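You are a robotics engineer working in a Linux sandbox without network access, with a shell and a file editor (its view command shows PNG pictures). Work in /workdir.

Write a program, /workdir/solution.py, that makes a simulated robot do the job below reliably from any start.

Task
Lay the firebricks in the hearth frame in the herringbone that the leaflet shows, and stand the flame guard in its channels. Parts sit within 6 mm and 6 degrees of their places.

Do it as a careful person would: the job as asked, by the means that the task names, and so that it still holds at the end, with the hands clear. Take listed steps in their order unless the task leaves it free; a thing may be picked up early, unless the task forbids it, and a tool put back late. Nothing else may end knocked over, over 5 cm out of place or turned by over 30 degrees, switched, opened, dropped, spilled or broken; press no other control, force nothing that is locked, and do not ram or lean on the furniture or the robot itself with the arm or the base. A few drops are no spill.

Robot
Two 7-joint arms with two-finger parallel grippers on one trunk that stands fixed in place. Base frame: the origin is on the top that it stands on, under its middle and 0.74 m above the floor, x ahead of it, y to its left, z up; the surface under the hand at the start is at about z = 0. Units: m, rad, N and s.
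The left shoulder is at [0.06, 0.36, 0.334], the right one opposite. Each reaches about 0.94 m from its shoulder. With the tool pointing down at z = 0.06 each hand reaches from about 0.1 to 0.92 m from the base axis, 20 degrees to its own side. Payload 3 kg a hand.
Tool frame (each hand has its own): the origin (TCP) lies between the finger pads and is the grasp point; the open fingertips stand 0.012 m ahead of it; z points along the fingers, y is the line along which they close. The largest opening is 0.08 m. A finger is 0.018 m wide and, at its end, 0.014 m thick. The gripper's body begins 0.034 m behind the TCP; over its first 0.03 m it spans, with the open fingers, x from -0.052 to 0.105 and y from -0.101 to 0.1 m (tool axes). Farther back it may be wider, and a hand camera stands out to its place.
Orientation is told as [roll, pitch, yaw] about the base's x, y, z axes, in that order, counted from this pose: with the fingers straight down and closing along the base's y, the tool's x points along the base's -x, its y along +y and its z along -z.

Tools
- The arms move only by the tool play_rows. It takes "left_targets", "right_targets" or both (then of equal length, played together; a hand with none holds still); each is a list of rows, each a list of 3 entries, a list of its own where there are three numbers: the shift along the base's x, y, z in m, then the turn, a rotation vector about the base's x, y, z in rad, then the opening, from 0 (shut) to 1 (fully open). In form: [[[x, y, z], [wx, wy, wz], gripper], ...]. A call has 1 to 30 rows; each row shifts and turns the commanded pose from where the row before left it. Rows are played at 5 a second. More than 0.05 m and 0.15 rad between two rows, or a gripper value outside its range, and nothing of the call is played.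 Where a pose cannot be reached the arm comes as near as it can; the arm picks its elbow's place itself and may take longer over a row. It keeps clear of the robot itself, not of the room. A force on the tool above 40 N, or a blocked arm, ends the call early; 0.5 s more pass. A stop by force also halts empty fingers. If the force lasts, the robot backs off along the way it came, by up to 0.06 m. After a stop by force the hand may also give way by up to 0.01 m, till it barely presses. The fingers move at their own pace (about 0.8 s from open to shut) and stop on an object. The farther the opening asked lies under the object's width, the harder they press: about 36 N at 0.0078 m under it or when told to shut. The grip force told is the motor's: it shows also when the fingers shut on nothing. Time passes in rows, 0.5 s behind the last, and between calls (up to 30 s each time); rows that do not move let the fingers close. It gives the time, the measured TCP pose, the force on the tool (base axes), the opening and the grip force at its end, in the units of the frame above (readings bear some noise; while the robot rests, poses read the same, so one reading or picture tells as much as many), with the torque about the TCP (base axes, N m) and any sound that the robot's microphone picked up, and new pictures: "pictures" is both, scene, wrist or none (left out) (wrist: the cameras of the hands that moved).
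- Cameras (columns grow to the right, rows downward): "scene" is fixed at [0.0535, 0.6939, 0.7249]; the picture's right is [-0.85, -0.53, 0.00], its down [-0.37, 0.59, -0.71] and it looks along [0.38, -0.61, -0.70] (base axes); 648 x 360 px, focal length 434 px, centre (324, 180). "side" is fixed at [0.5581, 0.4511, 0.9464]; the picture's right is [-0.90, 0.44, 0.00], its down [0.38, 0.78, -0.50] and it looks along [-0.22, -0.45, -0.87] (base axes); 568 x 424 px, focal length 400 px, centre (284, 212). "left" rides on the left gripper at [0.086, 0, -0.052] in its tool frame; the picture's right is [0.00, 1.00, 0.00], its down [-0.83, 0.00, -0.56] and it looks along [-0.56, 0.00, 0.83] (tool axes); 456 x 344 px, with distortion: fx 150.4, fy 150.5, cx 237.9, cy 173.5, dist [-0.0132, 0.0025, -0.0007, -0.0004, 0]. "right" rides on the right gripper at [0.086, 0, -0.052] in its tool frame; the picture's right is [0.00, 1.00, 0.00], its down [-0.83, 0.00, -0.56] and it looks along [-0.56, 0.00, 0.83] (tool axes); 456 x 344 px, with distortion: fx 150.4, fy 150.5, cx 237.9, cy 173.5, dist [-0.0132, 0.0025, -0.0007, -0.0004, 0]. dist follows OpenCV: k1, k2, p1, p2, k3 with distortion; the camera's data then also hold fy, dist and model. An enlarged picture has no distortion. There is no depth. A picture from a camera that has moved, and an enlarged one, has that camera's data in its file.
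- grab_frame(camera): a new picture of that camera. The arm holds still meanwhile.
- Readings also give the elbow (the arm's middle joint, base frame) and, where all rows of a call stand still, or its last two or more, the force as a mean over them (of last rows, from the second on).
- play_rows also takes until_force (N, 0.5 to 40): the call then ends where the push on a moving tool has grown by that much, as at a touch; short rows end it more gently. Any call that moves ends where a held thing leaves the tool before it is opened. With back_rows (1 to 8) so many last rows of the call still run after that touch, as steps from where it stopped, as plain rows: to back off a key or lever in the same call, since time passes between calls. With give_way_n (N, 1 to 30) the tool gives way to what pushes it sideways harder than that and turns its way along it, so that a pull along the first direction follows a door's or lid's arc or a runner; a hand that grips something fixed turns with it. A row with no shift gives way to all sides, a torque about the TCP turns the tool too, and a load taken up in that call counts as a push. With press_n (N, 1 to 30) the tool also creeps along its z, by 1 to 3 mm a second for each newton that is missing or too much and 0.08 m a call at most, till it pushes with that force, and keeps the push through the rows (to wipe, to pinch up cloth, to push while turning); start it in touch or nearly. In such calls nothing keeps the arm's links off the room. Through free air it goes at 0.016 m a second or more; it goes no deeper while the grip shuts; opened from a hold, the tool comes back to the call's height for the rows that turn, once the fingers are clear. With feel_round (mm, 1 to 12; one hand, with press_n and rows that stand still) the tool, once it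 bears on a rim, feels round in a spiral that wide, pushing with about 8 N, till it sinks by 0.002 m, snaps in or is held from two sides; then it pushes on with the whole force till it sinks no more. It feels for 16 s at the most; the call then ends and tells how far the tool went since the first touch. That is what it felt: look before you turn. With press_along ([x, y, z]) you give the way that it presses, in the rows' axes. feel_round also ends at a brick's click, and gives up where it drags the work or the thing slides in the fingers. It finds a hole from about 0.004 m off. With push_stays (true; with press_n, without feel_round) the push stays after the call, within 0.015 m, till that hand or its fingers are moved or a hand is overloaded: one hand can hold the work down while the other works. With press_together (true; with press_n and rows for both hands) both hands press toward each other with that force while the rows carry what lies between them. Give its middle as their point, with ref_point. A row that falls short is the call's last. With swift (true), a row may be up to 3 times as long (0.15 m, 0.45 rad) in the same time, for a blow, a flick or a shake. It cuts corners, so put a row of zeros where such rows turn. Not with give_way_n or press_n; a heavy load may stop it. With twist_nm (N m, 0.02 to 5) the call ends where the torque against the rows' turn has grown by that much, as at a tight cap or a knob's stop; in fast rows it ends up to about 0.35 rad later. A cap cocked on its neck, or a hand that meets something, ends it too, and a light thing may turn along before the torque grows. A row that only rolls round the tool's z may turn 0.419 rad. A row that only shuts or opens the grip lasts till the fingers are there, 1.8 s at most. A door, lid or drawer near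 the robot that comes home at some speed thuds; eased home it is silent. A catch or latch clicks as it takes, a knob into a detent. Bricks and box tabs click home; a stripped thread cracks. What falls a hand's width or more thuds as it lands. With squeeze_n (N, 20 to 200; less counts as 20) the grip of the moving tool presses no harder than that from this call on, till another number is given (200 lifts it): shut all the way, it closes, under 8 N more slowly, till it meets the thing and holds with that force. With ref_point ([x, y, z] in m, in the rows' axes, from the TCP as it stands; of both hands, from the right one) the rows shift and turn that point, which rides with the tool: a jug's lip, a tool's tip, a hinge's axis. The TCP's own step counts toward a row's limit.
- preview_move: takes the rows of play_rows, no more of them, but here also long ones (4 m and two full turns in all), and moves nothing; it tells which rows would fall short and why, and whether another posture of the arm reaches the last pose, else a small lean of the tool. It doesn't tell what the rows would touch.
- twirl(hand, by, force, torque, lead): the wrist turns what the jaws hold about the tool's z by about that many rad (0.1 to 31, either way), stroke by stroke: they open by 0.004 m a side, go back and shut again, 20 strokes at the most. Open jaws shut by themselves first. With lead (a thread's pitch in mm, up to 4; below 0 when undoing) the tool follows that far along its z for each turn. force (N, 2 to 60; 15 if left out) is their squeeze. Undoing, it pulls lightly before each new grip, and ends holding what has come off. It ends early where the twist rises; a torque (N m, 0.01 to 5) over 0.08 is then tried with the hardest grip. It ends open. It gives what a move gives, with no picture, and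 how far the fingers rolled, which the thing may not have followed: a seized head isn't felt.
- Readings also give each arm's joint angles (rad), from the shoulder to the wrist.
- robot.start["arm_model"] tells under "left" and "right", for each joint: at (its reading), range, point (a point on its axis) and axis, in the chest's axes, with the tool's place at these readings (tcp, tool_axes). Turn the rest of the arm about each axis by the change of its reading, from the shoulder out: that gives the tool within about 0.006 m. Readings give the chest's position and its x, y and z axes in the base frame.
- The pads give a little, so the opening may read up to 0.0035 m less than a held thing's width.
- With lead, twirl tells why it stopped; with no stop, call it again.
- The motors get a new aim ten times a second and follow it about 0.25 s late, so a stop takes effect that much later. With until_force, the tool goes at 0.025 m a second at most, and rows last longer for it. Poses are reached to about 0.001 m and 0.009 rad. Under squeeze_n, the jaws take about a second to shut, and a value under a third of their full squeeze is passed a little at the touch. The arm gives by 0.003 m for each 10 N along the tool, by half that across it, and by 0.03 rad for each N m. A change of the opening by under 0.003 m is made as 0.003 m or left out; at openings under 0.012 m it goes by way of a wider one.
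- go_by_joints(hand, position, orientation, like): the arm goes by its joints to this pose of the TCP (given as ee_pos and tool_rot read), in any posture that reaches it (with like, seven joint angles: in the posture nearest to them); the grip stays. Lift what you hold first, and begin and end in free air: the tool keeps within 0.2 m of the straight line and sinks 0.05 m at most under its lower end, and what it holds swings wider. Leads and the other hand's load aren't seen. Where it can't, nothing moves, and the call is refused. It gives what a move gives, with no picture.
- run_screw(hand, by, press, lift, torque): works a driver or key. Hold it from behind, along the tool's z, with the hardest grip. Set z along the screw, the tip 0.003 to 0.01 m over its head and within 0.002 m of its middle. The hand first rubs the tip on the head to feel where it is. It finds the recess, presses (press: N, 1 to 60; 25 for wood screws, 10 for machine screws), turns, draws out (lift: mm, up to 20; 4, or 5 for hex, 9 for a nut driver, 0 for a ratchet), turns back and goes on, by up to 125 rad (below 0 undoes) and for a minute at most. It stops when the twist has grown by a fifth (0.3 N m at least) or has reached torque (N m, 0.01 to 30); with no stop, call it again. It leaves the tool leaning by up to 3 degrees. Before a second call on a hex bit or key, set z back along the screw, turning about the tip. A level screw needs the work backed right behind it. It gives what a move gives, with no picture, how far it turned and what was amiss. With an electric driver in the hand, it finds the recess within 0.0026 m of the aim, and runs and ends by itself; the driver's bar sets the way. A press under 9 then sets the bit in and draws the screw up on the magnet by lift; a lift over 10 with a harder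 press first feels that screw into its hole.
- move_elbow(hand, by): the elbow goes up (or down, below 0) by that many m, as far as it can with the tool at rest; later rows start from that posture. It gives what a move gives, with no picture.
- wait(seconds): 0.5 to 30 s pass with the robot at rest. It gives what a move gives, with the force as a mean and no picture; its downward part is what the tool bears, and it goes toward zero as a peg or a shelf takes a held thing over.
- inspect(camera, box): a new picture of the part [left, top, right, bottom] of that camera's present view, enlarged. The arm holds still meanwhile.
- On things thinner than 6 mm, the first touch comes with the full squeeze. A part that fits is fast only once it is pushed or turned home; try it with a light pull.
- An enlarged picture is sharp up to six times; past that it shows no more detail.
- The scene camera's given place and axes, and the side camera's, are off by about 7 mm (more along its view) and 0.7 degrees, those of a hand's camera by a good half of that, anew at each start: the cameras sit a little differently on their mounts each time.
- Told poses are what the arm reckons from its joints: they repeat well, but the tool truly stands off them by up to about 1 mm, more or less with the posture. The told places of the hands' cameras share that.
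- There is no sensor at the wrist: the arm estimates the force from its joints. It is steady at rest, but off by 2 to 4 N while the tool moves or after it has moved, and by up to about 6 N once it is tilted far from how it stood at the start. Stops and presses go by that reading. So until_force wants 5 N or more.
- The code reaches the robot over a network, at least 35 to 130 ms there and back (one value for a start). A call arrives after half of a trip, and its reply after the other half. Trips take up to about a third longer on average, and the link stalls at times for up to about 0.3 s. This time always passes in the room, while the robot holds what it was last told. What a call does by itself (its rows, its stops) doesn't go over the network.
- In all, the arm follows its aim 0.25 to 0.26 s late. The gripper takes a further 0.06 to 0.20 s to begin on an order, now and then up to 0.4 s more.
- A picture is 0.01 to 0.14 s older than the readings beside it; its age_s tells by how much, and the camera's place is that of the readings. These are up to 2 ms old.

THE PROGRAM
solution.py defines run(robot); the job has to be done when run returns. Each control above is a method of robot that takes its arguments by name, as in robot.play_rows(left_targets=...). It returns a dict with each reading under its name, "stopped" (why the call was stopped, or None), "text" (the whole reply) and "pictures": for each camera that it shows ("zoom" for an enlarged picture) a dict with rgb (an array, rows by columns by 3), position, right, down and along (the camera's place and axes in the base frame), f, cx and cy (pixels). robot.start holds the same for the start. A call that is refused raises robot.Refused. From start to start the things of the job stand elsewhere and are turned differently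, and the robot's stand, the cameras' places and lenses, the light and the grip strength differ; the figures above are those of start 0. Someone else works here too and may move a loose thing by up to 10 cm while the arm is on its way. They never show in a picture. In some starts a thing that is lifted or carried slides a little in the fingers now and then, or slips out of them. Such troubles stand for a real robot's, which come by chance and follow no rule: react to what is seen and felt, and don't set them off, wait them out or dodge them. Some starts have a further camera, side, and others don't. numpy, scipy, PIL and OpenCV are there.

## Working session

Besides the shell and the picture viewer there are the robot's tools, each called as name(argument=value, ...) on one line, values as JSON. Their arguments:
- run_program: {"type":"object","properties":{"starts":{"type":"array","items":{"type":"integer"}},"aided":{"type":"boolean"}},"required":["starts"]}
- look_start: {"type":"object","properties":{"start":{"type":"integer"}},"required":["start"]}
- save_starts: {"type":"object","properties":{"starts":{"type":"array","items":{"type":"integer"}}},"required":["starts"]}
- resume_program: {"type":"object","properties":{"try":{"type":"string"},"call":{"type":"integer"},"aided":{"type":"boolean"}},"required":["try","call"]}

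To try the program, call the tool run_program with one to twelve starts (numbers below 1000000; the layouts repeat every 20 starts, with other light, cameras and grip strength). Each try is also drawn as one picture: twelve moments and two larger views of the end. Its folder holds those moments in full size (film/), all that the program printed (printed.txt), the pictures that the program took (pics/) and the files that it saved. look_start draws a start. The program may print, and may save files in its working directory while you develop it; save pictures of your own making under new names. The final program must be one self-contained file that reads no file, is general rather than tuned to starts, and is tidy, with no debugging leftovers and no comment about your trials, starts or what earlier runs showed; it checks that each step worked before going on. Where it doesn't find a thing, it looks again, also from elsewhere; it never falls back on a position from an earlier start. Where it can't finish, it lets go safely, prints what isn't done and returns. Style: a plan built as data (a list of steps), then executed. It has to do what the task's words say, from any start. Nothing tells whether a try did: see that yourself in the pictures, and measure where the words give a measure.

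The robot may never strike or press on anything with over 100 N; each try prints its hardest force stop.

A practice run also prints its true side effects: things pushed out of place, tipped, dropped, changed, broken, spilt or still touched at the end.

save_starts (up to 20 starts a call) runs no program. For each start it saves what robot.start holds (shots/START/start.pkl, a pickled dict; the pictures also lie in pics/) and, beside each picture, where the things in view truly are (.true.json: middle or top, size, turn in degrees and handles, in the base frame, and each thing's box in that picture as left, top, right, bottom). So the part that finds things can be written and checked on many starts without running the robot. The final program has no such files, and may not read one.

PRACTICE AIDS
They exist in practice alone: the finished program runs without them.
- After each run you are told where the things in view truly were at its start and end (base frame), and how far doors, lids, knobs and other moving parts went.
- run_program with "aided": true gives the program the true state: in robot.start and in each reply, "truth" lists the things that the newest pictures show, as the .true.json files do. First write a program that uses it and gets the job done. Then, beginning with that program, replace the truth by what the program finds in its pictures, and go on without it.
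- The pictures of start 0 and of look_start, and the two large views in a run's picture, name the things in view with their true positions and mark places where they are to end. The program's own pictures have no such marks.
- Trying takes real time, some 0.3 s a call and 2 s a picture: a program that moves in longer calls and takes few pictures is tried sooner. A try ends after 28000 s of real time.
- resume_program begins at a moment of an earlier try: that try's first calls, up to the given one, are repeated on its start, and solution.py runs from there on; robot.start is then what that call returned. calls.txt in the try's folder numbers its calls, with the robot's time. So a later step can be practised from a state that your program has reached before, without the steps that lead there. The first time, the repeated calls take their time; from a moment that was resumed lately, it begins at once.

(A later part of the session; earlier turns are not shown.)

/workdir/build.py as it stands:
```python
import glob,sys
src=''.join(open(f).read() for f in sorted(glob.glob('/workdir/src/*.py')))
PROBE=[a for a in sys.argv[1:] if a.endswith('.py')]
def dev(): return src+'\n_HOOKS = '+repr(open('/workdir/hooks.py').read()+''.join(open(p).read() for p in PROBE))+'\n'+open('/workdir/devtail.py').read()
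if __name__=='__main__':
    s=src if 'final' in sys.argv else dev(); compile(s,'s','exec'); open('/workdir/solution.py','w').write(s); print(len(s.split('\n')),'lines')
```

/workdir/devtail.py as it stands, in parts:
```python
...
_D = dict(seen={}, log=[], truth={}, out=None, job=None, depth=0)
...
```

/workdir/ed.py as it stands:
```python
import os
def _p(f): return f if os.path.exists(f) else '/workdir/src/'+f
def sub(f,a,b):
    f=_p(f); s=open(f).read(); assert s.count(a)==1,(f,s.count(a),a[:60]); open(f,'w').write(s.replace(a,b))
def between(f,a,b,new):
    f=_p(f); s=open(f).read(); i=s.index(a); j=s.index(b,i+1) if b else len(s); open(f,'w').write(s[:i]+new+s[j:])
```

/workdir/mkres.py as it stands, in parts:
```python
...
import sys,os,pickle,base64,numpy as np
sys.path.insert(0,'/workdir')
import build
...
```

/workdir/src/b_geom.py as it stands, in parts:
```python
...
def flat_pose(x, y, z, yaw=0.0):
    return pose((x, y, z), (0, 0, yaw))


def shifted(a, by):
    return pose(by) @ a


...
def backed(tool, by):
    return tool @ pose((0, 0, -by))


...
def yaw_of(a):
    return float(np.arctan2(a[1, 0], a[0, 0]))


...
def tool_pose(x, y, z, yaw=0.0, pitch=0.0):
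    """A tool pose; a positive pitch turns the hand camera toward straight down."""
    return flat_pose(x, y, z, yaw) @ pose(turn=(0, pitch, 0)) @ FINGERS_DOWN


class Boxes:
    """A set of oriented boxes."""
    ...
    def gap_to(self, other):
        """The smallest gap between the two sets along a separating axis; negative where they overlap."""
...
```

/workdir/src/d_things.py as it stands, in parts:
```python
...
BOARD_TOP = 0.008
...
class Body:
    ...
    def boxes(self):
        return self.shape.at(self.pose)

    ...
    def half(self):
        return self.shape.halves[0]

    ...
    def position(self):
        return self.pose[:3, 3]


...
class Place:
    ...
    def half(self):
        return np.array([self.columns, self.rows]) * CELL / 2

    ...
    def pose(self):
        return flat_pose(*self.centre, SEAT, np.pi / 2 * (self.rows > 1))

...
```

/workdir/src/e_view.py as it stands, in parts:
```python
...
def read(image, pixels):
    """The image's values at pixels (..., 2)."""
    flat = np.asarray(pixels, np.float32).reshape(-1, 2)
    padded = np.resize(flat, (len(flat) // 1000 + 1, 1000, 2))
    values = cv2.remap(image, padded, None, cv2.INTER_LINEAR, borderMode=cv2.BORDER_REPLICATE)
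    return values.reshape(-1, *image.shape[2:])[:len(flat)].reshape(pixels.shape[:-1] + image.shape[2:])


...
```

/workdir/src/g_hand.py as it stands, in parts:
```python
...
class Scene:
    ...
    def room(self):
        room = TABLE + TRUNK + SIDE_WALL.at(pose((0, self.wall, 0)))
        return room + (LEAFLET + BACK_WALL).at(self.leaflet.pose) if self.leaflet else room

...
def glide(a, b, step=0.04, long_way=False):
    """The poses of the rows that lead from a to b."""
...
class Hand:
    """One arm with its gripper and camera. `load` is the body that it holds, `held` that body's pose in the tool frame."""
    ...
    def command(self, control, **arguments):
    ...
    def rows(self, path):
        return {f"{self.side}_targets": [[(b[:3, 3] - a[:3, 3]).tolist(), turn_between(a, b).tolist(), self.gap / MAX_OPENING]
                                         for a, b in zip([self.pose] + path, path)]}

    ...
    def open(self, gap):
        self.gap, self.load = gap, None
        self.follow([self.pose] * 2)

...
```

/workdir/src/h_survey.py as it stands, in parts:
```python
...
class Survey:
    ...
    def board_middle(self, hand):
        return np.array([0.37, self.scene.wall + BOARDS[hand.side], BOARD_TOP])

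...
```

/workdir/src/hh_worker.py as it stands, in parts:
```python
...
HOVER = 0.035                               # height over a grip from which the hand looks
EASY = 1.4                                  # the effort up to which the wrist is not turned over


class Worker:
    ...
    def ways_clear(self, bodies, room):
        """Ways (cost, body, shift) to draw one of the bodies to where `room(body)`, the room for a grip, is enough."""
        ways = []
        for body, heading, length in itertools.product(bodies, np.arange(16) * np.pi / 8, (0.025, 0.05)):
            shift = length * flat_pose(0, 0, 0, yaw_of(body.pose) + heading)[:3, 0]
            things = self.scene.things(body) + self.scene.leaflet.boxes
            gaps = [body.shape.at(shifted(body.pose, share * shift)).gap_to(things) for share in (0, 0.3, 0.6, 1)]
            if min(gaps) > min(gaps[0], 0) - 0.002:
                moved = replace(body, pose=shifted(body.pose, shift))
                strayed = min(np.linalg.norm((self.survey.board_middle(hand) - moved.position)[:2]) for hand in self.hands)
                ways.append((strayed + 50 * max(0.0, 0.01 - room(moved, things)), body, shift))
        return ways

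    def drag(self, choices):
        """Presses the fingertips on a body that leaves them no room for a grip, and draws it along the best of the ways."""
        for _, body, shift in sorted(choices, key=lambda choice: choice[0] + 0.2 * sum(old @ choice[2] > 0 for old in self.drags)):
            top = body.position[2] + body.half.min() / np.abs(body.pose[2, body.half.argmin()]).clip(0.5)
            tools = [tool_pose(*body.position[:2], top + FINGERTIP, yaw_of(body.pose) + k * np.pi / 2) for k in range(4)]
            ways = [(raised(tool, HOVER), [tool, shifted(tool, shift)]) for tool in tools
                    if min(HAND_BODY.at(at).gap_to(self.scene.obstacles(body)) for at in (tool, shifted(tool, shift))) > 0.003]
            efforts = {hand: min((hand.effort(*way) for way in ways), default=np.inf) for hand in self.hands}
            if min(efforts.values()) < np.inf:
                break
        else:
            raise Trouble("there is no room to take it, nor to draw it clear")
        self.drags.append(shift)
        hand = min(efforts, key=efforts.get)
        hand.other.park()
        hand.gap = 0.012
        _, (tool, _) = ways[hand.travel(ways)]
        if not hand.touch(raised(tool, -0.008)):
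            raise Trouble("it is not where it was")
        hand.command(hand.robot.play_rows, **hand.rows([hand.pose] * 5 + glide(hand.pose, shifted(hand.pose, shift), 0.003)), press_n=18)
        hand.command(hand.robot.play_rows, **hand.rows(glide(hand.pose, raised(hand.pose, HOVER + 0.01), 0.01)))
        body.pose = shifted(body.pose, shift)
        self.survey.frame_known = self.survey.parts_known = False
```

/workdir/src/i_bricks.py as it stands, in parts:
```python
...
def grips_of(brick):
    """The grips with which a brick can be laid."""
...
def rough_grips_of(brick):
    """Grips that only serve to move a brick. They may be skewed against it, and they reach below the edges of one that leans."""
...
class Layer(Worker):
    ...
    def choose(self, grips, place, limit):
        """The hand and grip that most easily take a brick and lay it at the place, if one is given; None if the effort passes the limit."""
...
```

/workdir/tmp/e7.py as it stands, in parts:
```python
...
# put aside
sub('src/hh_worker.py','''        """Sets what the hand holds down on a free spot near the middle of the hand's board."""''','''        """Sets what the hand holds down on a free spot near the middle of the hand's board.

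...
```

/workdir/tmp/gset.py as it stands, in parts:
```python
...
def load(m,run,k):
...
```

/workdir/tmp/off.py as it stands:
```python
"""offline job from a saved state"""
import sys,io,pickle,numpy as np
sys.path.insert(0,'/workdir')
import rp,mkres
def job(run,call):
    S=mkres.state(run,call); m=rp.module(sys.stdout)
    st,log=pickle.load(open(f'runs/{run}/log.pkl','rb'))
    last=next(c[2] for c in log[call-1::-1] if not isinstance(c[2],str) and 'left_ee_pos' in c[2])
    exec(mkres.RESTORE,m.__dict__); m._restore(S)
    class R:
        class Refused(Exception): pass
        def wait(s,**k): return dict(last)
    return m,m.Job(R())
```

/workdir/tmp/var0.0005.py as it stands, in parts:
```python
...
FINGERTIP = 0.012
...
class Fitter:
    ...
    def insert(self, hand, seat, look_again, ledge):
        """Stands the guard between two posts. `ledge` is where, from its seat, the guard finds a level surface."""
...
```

```bash
cd /workdir && cat > tmp/e1.py <<'E'
import sys; sys.path.insert(0,'/workdir')
from ed import sub
f='src/hh_worker.py'
sub(f,'''        """Presses the fingertips on a body that leaves them no room for a grip, and draws it along the best of the ways."""
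        for _, body, shift in sorted(choices, key=lambda choice: choice[0] + 0.2 * sum(old @ choice[2] > 0 for old in self.drags)):
            top = body.position[2] + body.half.min() / np.abs(body.pose[2, body.half.argmin()]).clip(0.5)
            tools = [tool_pose(*body.position[:2], top + FINGERTIP, yaw_of(body.pose) + k * np.pi / 2) for k in range(4)]
''','''        """Presses the fingertips on a body that leaves them no room for a grip, and draws it along the best of the ways.

        The hand leans where it has no room to stand upright.
        """
        choices = sorted(choices, key=lambda choice: choice[0] + 0.2 * sum(old @ choice[2] > 0 for old in self.drags))
        for (pitch, count), (_, body, shift) in itertools.product(((0.0, 4), (0.95, 12)), choices):
            top = body.position[2] + body.half.min() / np.abs(body.pose[2, body.half.argmin()]).clip(0.5) + 0.009 * np.sin(pitch)
            tools = [backed(tool_pose(*body.position[:2], top, yaw_of(body.pose) + 2 * np.pi * k / count, pitch), FINGERTIP)
                     for k in range(count)]
''')
sub(f,'''        hand.command(hand.robot.play_rows, **hand.rows([hand.pose] * 5 + glide(hand.pose, shifted(hand.pose, shift), 0.003)), press_n=18)
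''','''        stroke = [hand.pose] * 5 + glide(hand.pose, shifted(hand.pose, shift), 0.003)
        hand.command(hand.robot.play_rows, **hand.rows(stroke), press_n=18, press_along=[0.0, 0.0, -1.0])
''')
E
python tmp/e1.py && python mkres.py 043_start69 648 && head -3 runs/043_start69/calls.txt && python - <<'E'
import pickle
st,log=pickle.load(open('/workdir/runs/043_start69/log.pkl','rb'))
for k in range(643,650):
    r=log[k][2]; print(k,log[k][0], r.get('clock') if not isinstance(r,str) else r)
E
sed -n 640,655p runs/043_start69/calls.txt | cut -c1-120
```

```text
ok
1 1.4 s go_by_joints
2 1.6 s preview_move
3 4.4 s play_rows
643 preview_move None
644 play_rows 859.1
645 inspect None
646 inspect None
647 go_by_joints 891.2
648 preview_move None
649 play_rows 895.4
640 853.4 s preview_move
641 856.4 s play_rows
642 856.6 s inspect
643 856.7 s inspect
644 856.9 s preview_move
645 859.1 s play_rows
646 859.3 s inspect
647 859.4 s inspect
648 891.2 s go_by_joints
649 891.4 s preview_move
650 895.4 s play_rows
651 895.5 s inspect
652 895.6 s inspect
653 897.1 s preview_move
654 900.2 s play_rows
655 900.4 s inspect
```

resume_program(try="043_start69", call=645, aided=true)

```text
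start 69: the program ran to its end; ended at 1588 s after 404 calls; force stops 0; side effects: none; picture: runs/044_start69/film.png
truly, at the start (base frame, m): hearth frame middle [0.349, 0.064, 0.015], turned -17.0 degrees; long firebrick middle [0.232, -0.391, 0.019], turned -14.0 degrees; square firebrick middle [0.434, -0.351, 0.019], turned 9.0 degrees; long firebrick middle [0.368, -0.225, 0.019], turned 33.0 degrees; square firebrick middle [0.342, -0.352, 0.019], turned -58.0 degrees; long firebrick middle [0.223, -0.308, 0.019], turned 0.0 degrees; long firebrick middle [0.203, -0.16, 0.018], turned -5.0 degrees; long firebrick middle [0.345, 0.299, 0.019], turned -90.0 degrees; long firebrick middle [0.345, 0.431, 0.019], turned -90.0 degrees; long firebrick middle [0.207, 0.282, 0.018], turned -126.0 degrees; square firebrick middle [0.21, 0.402, 0.018], turned -40.0 degrees; square firebrick middle [0.529, 0.399, 0.019], turned 156.0 degrees; long firebrick middle [0.434, 0.506, 0.018], turned -113.0 degrees; flame guard middle [0.51, -0.265, 0.038], turned -90.0 degrees; firebrick hearth leaflet middle [0.641, 0.05, 0.133], turned -90.0 degrees; parts board middle [0.375, 0.365, 0.004], turned -90.0 degrees
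truly, at the end (base frame, m): hearth frame middle [0.349, 0.064, 0.015], turned -17.0 degrees; long firebrick middle [0.378, 0.072, 0.015], turned 164.0 degrees; square firebrick middle [0.366, 0.127, 0.015], turned -17.0 degrees; long firebrick middle [0.253, 0.004, 0.015], turned -17.0 degrees; square firebrick middle [0.421, -0.047, 0.015], turned -16.0 degrees; long firebrick middle [0.314, 0.038, 0.015], turned 163.0 degrees; long firebrick middle [0.25, 0.083, 0.015], turned -106.0 degrees; long firebrick middle [0.442, 0.025, 0.015], turned -107.0 degrees; long firebrick middle [0.312, 0.118, 0.015], turned 73.0 degrees; long firebrick middle [0.172, 0.284, 0.011], turned -115.0 degrees; square firebrick middle [0.271, 0.156, 0.015], turned 73.0 degrees; square firebrick middle [0.323, -0.017, 0.015], turned 73.0 degrees; long firebrick middle [0.38, -0.008, 0.015], turned -106.0 degrees; flame guard middle [0.38, 0.166, 0.034], turned -17.0 degrees; parts board middle [0.388, 0.369, 0.004], turned -89.0 degrees
Not done: lay brick 11, check the hearth
```

```bash
cd /workdir && grep -v "is_seated\|follow_hearth\|waits True\|swing True" runs/044_start69/out.txt | cut -c1-200 | head -70
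```

```text
[1] lay ==== the long brick at column 4, row 4
[1] choose None 6s
[1] choose None 4s
[1] choose None 6s
[1] choose None 3s
[1] choose None 0s
[4] STOP play_rows stopped in row 20 (left hand): the force on the tool changed by as much as was asked; the commanded pose now lies on the row's line, as far along as the tool got
[4] touch True short [1.1 0.3 6.7] F[-0.6, 0.7, 1.4] None 3s
[6] drag [42.3 26.6  0. ] 32 choices 22s
[13] find_frame (346.5,54.8,0.1 y-17.0 t0.1) m0.97/109 err[ 0.1 -0.5  0.1] -0.0/0.1 7s
[39] find_parts laid 10 loose 2 wall -0.550 guard (510.9,-265.8,37.9 y90.1 t0.3) m0.97/218 err[ 0.9 -0.8 -0.1] 0.1/0.3
      (176.0,260.3,11.8 y54.6 t2.0) 2 m1.00
      (215.6,402.4,18.4 y51.4 t11.6) 1 m1.00 31s
[39] lay ==== the long brick at column 4, row 4
[39] choose None 6s
[39] choose None 4s
[39] choose None 6s
[39] choose None 4s
[39] choose None 0s
[42] STOP play_rows stopped in row 20 (left hand): the force on the tool changed by as much as was asked; the commanded pose now lies on the row's line, as far along as the tool got
[42] touch True short [ 0.1 -0.1  7.3] F[-0.7, 0.2, 0.7] None 2s
[44] drag [ 13.3 -21.2   0. ] 32 choices 21s
[51] find_frame (346.3,54.7,0.3 y-17.0 t0.1) m0.98/107 err[-0.  -0.7  0.3] -0.0/0.1 6s
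[77] find_parts laid 10 loose 2 wall -0.550 guard (510.7,-266.2,37.8 y90.0 t0.2) m0.94/250 err[ 0.7 -1.2 -0.2] 0.0/0.2
      (179.8,249.1,12.3 y60.9 t1.3) 2 m1.00
      (215.8,401.8,18.8 y51.2 t12.7) 1 m0.99 31s
[77] lay ==== the long brick at column 4, row 4
[77] choose None 6s
[77] choose None 4s
[77] choose None 6s
[77] choose None 4s
[77] choose None 0s
[80] STOP play_rows stopped in row 21 (left hand): the force on the tool changed by as much as was asked; the commanded pose now lies on the row's line, as far along as the tool got
[80] touch True short [0.4 0.1 6.9] F[-0.3, 0.1, 1.8] None 3s
[82] drag [-15.5  19.6   0. ] 32 choices 21s
[89] find_frame (346.6,55.0,0.3 y-17.0 t0.1) m0.98/107 err[ 0.2 -0.4  0.3] -0.0/0.1 6s
[115] find_parts laid 10 loose 2 wall -0.550 guard (510.6,-266.0,37.7 y90.3 t0.7) m0.99/253 err[ 0.6 -1.  -0.3] 0.3/0.7
      (168.1,264.5,12.2 y59.7 t0.4) 2 m1.00
      (215.4,402.2,17.8 y51.6 t11.5) 1 m0.99 29s
[115] lay ==== the long brick at column 4, row 4
[115] choose None 5s
[115] choose None 4s
[115] choose None 6s
[115] choose None 4s
[115] choose None 0s
[118] STOP play_rows stopped in row 20 (left hand): the force on the tool changed by as much as was asked; the commanded pose now lies on the row's line, as far along as the tool got
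[118] touch True short [ 0.  -0.5  7.1] F[-1.8, 1.2, 1.7] None 5s
[120] drag [39.8 30.2  0. ] 32 choices 37s
[127] find_frame (346.3,55.0,0.3 y-17.0 t0.0) m0.97/108 err[-0.1 -0.4  0.3] -0.0/0.0 9s
[153] find_parts laid 10 loose 2 wall -0.550 guard (510.8,-265.7,37.8 y90.1 t0.4) m0.97/220 err[ 0.8 -0.7 -0.2] 0.1/0.4
      (183.8,274.7,12.7 y61.2 t2.1) 2 m1.00
      (217.9,402.7,18.3 y51.5 t11.2) 1 m1.00 42s
[153] lay ==== the long brick at column 4, row 4
[153] choose None 6s
[153] choose None 4s
[153] choose None 6s
[153] choose None 4s
[153] choose None 0s
[156] STOP play_rows stopped in row 21 (left hand): the force on the tool changed by as much as was asked; the commanded pose now lies on the row's line, as far along as the tool got
[156] touch True short [ 0.8 -0.5  6.6] F[-3.2, 1.0, 3.1] None 2s
[158] drag [  7. -24.   0.] 32 choices 21s
[165] find_frame (346.4,55.0,0.1 y-17.0 t0.0) m0.98/110 err[ 0.  -0.4  0.1] -0.0/0.0 7s
[191] find_parts laid 10 loose 2 wall -0.550 guard (510.9,-266.0,37.7 y90.0 t0.1) m0.92/251 err[ 0.9 -1.  -0.3] -0.0/0.1
      (185.0,267.7,11.7 y63.9 t2.0) 2 m1.00
      (217.7,402.5,17.7 y51.7 t12.0) 1 m0.99 31s
[191] lay ==== the long brick at column 4, row 4
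[191] choose None 6s
[191] choose None 4s
[191] choose None 6s
[191] choose None 4s
```

View /workdir/runs/044_start69/film.png

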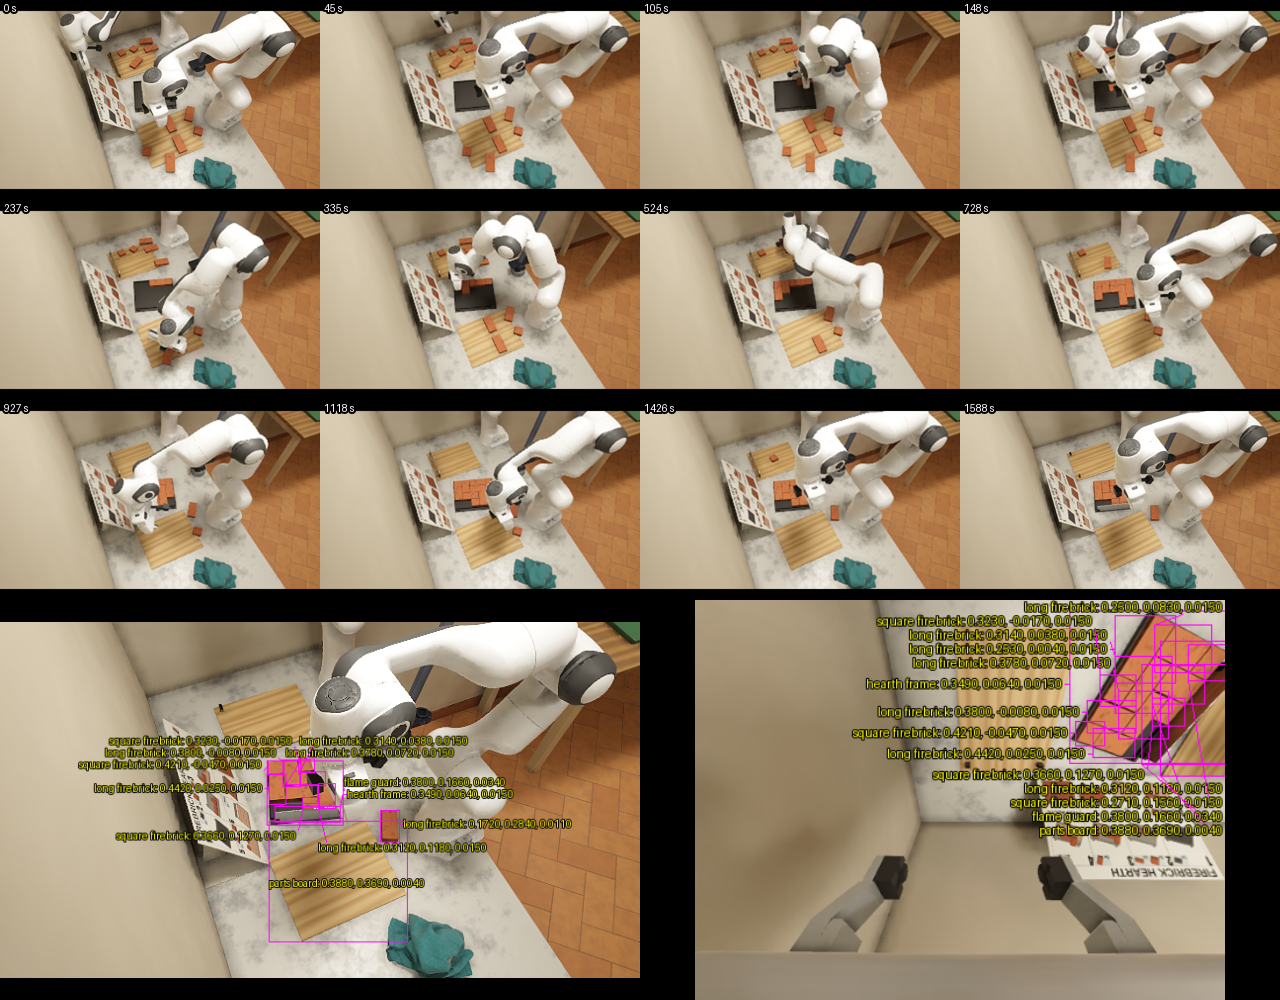

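```bash
cd /workdir && grep -n "ways_clear\|self.drag" src/j_guard.py && python - <<'E'
import glob,pickle,re,numpy as np
seen=set()
for f in sorted(glob.glob('runs/0[234]*_start*/log.pkl'))[::-1]:
    n=int(re.search(r'start(\d+)',f).group(1))%20
    if n in seen: continue
    o=open(f.replace('log.pkl','out.txt')).read(); w=re.search(r'wall (-[\d.]+)',o)
    st,log=pickle.load(open(f,'rb'))
    if not w or len(log)<400: continue
    B={}
    for c in log[:120]:
        if not isinstance(c[2],str):
            for t in c[2].get('truth') or []:
                if t['name']=='parts board': B[t['centre'][1]>0]=t
    if len(B)<2: continue
    seen.add(n); w=float(w.group(1))
    print(n,w,[(round(t['centre'][0],3),round(t['centre'][1]-w,3),t['size'][:2],t['yaw']) for k,t in sorted(B.items())])
E
```

```text
39:            self.drag(self.ways_clear([guard], lambda guard, things: guard.boxes.gap_to(things) / 3))
9 -0.55 [(0.375, 0.285, [0.26, 0.32], -90.0), (0.388, 0.919, [0.26, 0.32], -89.0)]
13 -0.65 [(0.366, 0.277, [0.26, 0.32], -86.0), (0.375, 0.915, [0.26, 0.32], -90.0)]
12 -0.698 [(0.374, 0.282, [0.26, 0.32], -90.0), (0.357, 0.944, [0.26, 0.32], -87.0)]
11 -0.65 [(0.375, 0.285, [0.26, 0.32], -90.0), (0.37, 0.911, [0.26, 0.32], -92.0)]
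10 -0.648 [(0.375, 0.283, [0.26, 0.32], -90.0), (0.375, 0.913, [0.26, 0.32], -90.0)]
8 -0.65 [(0.359, 0.289, [0.26, 0.32], -87.0), (0.349, 0.922, [0.26, 0.32], -94.0)]
7 -0.652 [(0.372, 0.276, [0.26, 0.32], -89.0), (0.375, 0.917, [0.26, 0.32], -90.0)]
6 -0.7 [(0.36, 0.256, [0.26, 0.32], -96.0), (0.367, 0.949, [0.26, 0.32], -92.0)]
5 -0.648 [(0.375, 0.283, [0.26, 0.32], -90.0), (0.375, 0.913, [0.26, 0.32], -90.0)]
4 -0.65 [(0.359, 0.274, [0.26, 0.32], -93.0), (0.375, 0.915, [0.26, 0.32], -90.0)]
3 -0.648 [(0.375, 0.283, [0.26, 0.32], -90.0), (0.355, 0.935, [0.26, 0.32], -86.0)]
2 -0.7 [(0.35, 0.293, [0.26, 0.32], -83.0), (0.375, 0.915, [0.26, 0.32], -90.0)]
17 -0.648 [(0.367, 0.295, [0.26, 0.32], -89.0), (0.347, 0.915, [0.26, 0.32], -96.0)]
1 -0.65 [(0.375, 0.285, [0.26, 0.32], -90.0), (0.338, 0.929, [0.26, 0.32], -99.0)]
0 -0.65 [(0.356, 0.289, [0.26, 0.32], -93.0), (0.351, 0.927, [0.26, 0.32], -93.0)]
19 -0.6 [(0.342, 0.303, [0.26, 0.32], -90.0), (0.375, 0.915, [0.26, 0.32], -90.0)]
18 -0.702 [(0.35, 0.304, [0.26, 0.32], -91.0), (0.375, 0.917, [0.26, 0.32], -90.0)]
16 -0.646 [(0.365, 0.28, [0.26, 0.32], -90.0), (0.356, 0.922, [0.26, 0.32], -93.0)]
15 -0.65 [(0.364, 0.274, [0.26, 0.32], -94.0), (0.363, 0.926, [0.26, 0.32], -87.0)]
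14 -0.65 [(0.375, 0.285, [0.26, 0.32], -90.0), (0.341, 0.906, [0.26, 0.32], -96.0)]
```

```bash
cd /workdir && cat > tmp/e2.py <<'E'
import sys; sys.path.insert(0,'/workdir')
from ed import sub
f='src/hh_worker.py'
sub(f,'''        """Ways (cost, body, shift) to draw one of the bodies to where `room(body)`, the room for a grip, is enough."""
        ways = []
        for body, heading, length in itertools.product(bodies, np.arange(16) * np.pi / 8, (0.025, 0.05)):
''','''        """Ways (cost, body, shift) to draw one of the bodies to where `room(body)`, the room for a grip, is enough.

        They lead away from the arms' bases and toward a board, but not against its edge.
        """
        ways, middles = [], [self.survey.board_middle(hand) for hand in self.hands]
        boards = Boxes([pose(middle) for middle in middles], [BOARD_REACH] * 2)
        for body, heading, length in itertools.product(bodies, np.arange(16) * np.pi / 8, (0.025, 0.05, 0.07)):
''')
sub(f,'''                strayed = min(np.linalg.norm((self.survey.board_middle(hand) - moved.position)[:2]) for hand in self.hands)
                ways.append((strayed + 50 * max(0.0, 0.01 - room(moved, things)), body, shift))
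''','''                strayed = min(np.linalg.norm((middle - moved.position)[:2]) for middle in middles)
                cramped = 0.24 - min(np.linalg.norm((hand.arm.shoulder - moved.position)[:2]) for hand in self.hands)
                on_table = body.position[2] - body.half.min() < BOARD_TOP / 2
                bump = on_table * (min(body.boxes.gap_to(boards), 0.0) - moved.boxes.gap_to(boards))
                ways.append((strayed + np.maximum((cramped, bump, 0.01 - room(moved, things)), 0) @ (10, 20, 50), body, shift))
''')
sub(f,'''EASY = 1.4                                  # the effort up to which the wrist is not turned over
''','''EASY = 1.4                                  # the effort up to which the wrist is not turned over
BOARD_REACH = (0.16, 0.13, 1.0)             # half the size of the space that a parts board takes up
''')
E
python tmp/e2.py && cat > tmp/t94.py <<'E'
from off import *
import itertools,time,io
m,J=job('043_start69',648); m._D['out']=io.StringIO()
sc=J.scene; b=sc.loose[0]; sc.loose=[b]; L=J.layer
m.Hand.park=lambda s:None; m.Hand.travel=lambda s,w:0; m.Hand.touch=lambda s,*a:True; m.Hand.command=lambda s,*a,**k:None
class R: play_rows=None
for h in J.hands: h.robot=R
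cases=[(.14,.238,55),(.14,.238,145),(.17,.27,50),(.18,.31,70),(.185,.36,90),(.18,.42,110),(.13,.48,160),(.11,.22,20),(.12,.12,60),(.13,.0,90),(.16,-.25,-50),(.18,-.40,90),(.13,-.2,0),(.14,-.48,30)]
for x,y,yaw in cases[int(sys.argv[1])::2]:
    b.pose=m.flat_pose(x,y,0.011,np.radians(yaw)); L.drags=[]; out=f'{x} {y} {yaw}:'; t=time.time()
    for it in range(5):
        c=L.choose([*m.grips_of(b),*m.rough_grips_of(b)],None,np.inf)
        if c: out+=f' GRIP {c[0].side} {c[1].cost:.2f}'; break
        try: L.drag(L.ways_clear([b],m.room_beside))
        except m.Trouble as e: out+=' FAIL'; break
        out+=' ->(%.3f,%.3f)'%tuple(b.position[:2])
    print(out,f'{time.time()-t:.0f}s',flush=True)
E
cd tmp && (python - 0 <<'E' > t94a.txt 2>&1 &
import os,sys; os.chdir('/workdir'); sys.path.insert(0,'tmp'); exec(open('tmp/t94.py').read())
E
python - 1 <<'E' > t94b.txt 2>&1
import os,sys; os.chdir('/workdir'); sys.path.insert(0,'tmp'); exec(open('tmp/t94.py').read())
E
wait); cat t94a.txt t94b.txt
```

```text
0.14 0.238 55: ->(0.152,0.169) GRIP right 1.00 7s
0.17 0.27 50: ->(0.176,0.200) ->(0.155,0.134) GRIP right 0.70 10s
0.185 0.36 90: ->(0.185,0.430) ->(0.185,0.500) GRIP left 0.00 9s
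0.13 0.48 160: ->(0.177,0.532) GRIP left 0.30 5s
0.12 0.12 60: GRIP left 0.00 1s
0.16 -0.25 -50: ->(0.166,-0.180) GRIP left 0.30 7s
0.13 -0.2 0: GRIP left 2.15 3s
0.14 0.238 145: GRIP right 0.70 1s
0.18 0.31 70: ->(0.183,0.240) GRIP right 2.45 7s
0.18 0.42 110: ->(0.183,0.490) GRIP left 1.00 6s
0.11 0.22 20: ->(0.134,0.154) GRIP right 0.70 7s
0.13 0.0 90: ->(0.157,-0.065) GRIP left 0.60 2s
0.18 -0.4 90: ->(0.229,-0.449) ->(0.299,-0.449) GRIP left 0.70 6s
0.14 -0.48 30: FAIL 2s
```

```bash
cd /workdir && python mkres.py 043_start69 648
```

```text
ok
```

resume_program(try="043_start69", call=645, aided=true)

```text
start 69: the program ran to its end; ended at 1199 s after 218 calls; force stops 0; side effects: none; picture: runs/045_start69/film.png
truly, at the start (base frame, m): hearth frame middle [0.349, 0.064, 0.015], turned -17.0 degrees; long firebrick middle [0.232, -0.391, 0.019], turned -14.0 degrees; square firebrick middle [0.434, -0.351, 0.019], turned 9.0 degrees; long firebrick middle [0.368, -0.225, 0.019], turned 33.0 degrees; square firebrick middle [0.342, -0.352, 0.019], turned -58.0 degrees; long firebrick middle [0.223, -0.308, 0.019], turned 0.0 degrees; long firebrick middle [0.203, -0.16, 0.018], turned -5.0 degrees; long firebrick middle [0.345, 0.299, 0.019], turned -90.0 degrees; long firebrick middle [0.345, 0.431, 0.019], turned -90.0 degrees; long firebrick middle [0.207, 0.282, 0.018], turned -126.0 degrees; square firebrick middle [0.21, 0.402, 0.018], turned -40.0 degrees; square firebrick middle [0.529, 0.399, 0.019], turned 156.0 degrees; long firebrick middle [0.434, 0.506, 0.018], turned -113.0 degrees; flame guard middle [0.51, -0.265, 0.038], turned -90.0 degrees; firebrick hearth leaflet middle [0.641, 0.05, 0.133],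 turned -90.0 degrees; parts board middle [0.375, 0.365, 0.004], turned -90.0 degrees
truly, at the end (base frame, m): hearth frame middle [0.349, 0.064, 0.015], turned -17.0 degrees; long firebrick middle [0.378, 0.072, 0.015], turned 164.0 degrees; square firebrick middle [0.366, 0.127, 0.015], turned -17.0 degrees; long firebrick middle [0.253, 0.004, 0.015], turned -17.0 degrees; square firebrick middle [0.421, -0.047, 0.015], turned -16.0 degrees; long firebrick middle [0.314, 0.038, 0.015], turned 163.0 degrees; long firebrick middle [0.25, 0.083, 0.015], turned -106.0 degrees; long firebrick middle [0.442, 0.025, 0.015], turned -107.0 degrees; long firebrick middle [0.312, 0.118, 0.015], turned 73.0 degrees; long firebrick middle [0.44, 0.106, 0.015], turned 163.0 degrees; square firebrick middle [0.271, 0.156, 0.015], turned 74.0 degrees; square firebrick middle [0.323, -0.017, 0.015], turned 73.0 degrees; long firebrick middle [0.38, -0.008, 0.015], turned -106.0 degrees; flame guard middle [0.38, 0.166, 0.034], turned -17.0 degrees; parts board middle [0.375, 0.365, 0.004], turned -90.0 degrees
The hearth is finished.
```

```bash
cd /workdir && python build.py final && cp solution.py tmp/final_v2.py && awk 'length>140' solution.py | wc -l && grep -n "truth\|open(\|pickle\|print(" solution.py | cut -c1-150 && (python -m pyflakes solution.py 2>/dev/null || true)
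```

```text
2160 lines
0
1104:    def open(self, gap):
1115:        self.open(min(self.opening + 0.016, MAX_OPENING))
1824:        hand.open(RELEASE_GAP)
1871:        hand.open(RIM_GAP)
1996:        giver.open(PINCH_GAP)
2007:        hand.open(0.012)
2031:        hand.open(GUARD_GAP)
2117:                    hand.open(min(hand.opening + 0.008, MAX_OPENING))
2153:            print(f"{step.name}: {trouble}")
2159:    print("Not done: " + ", ".join(undone) if undone else "The hearth is finished.")
```

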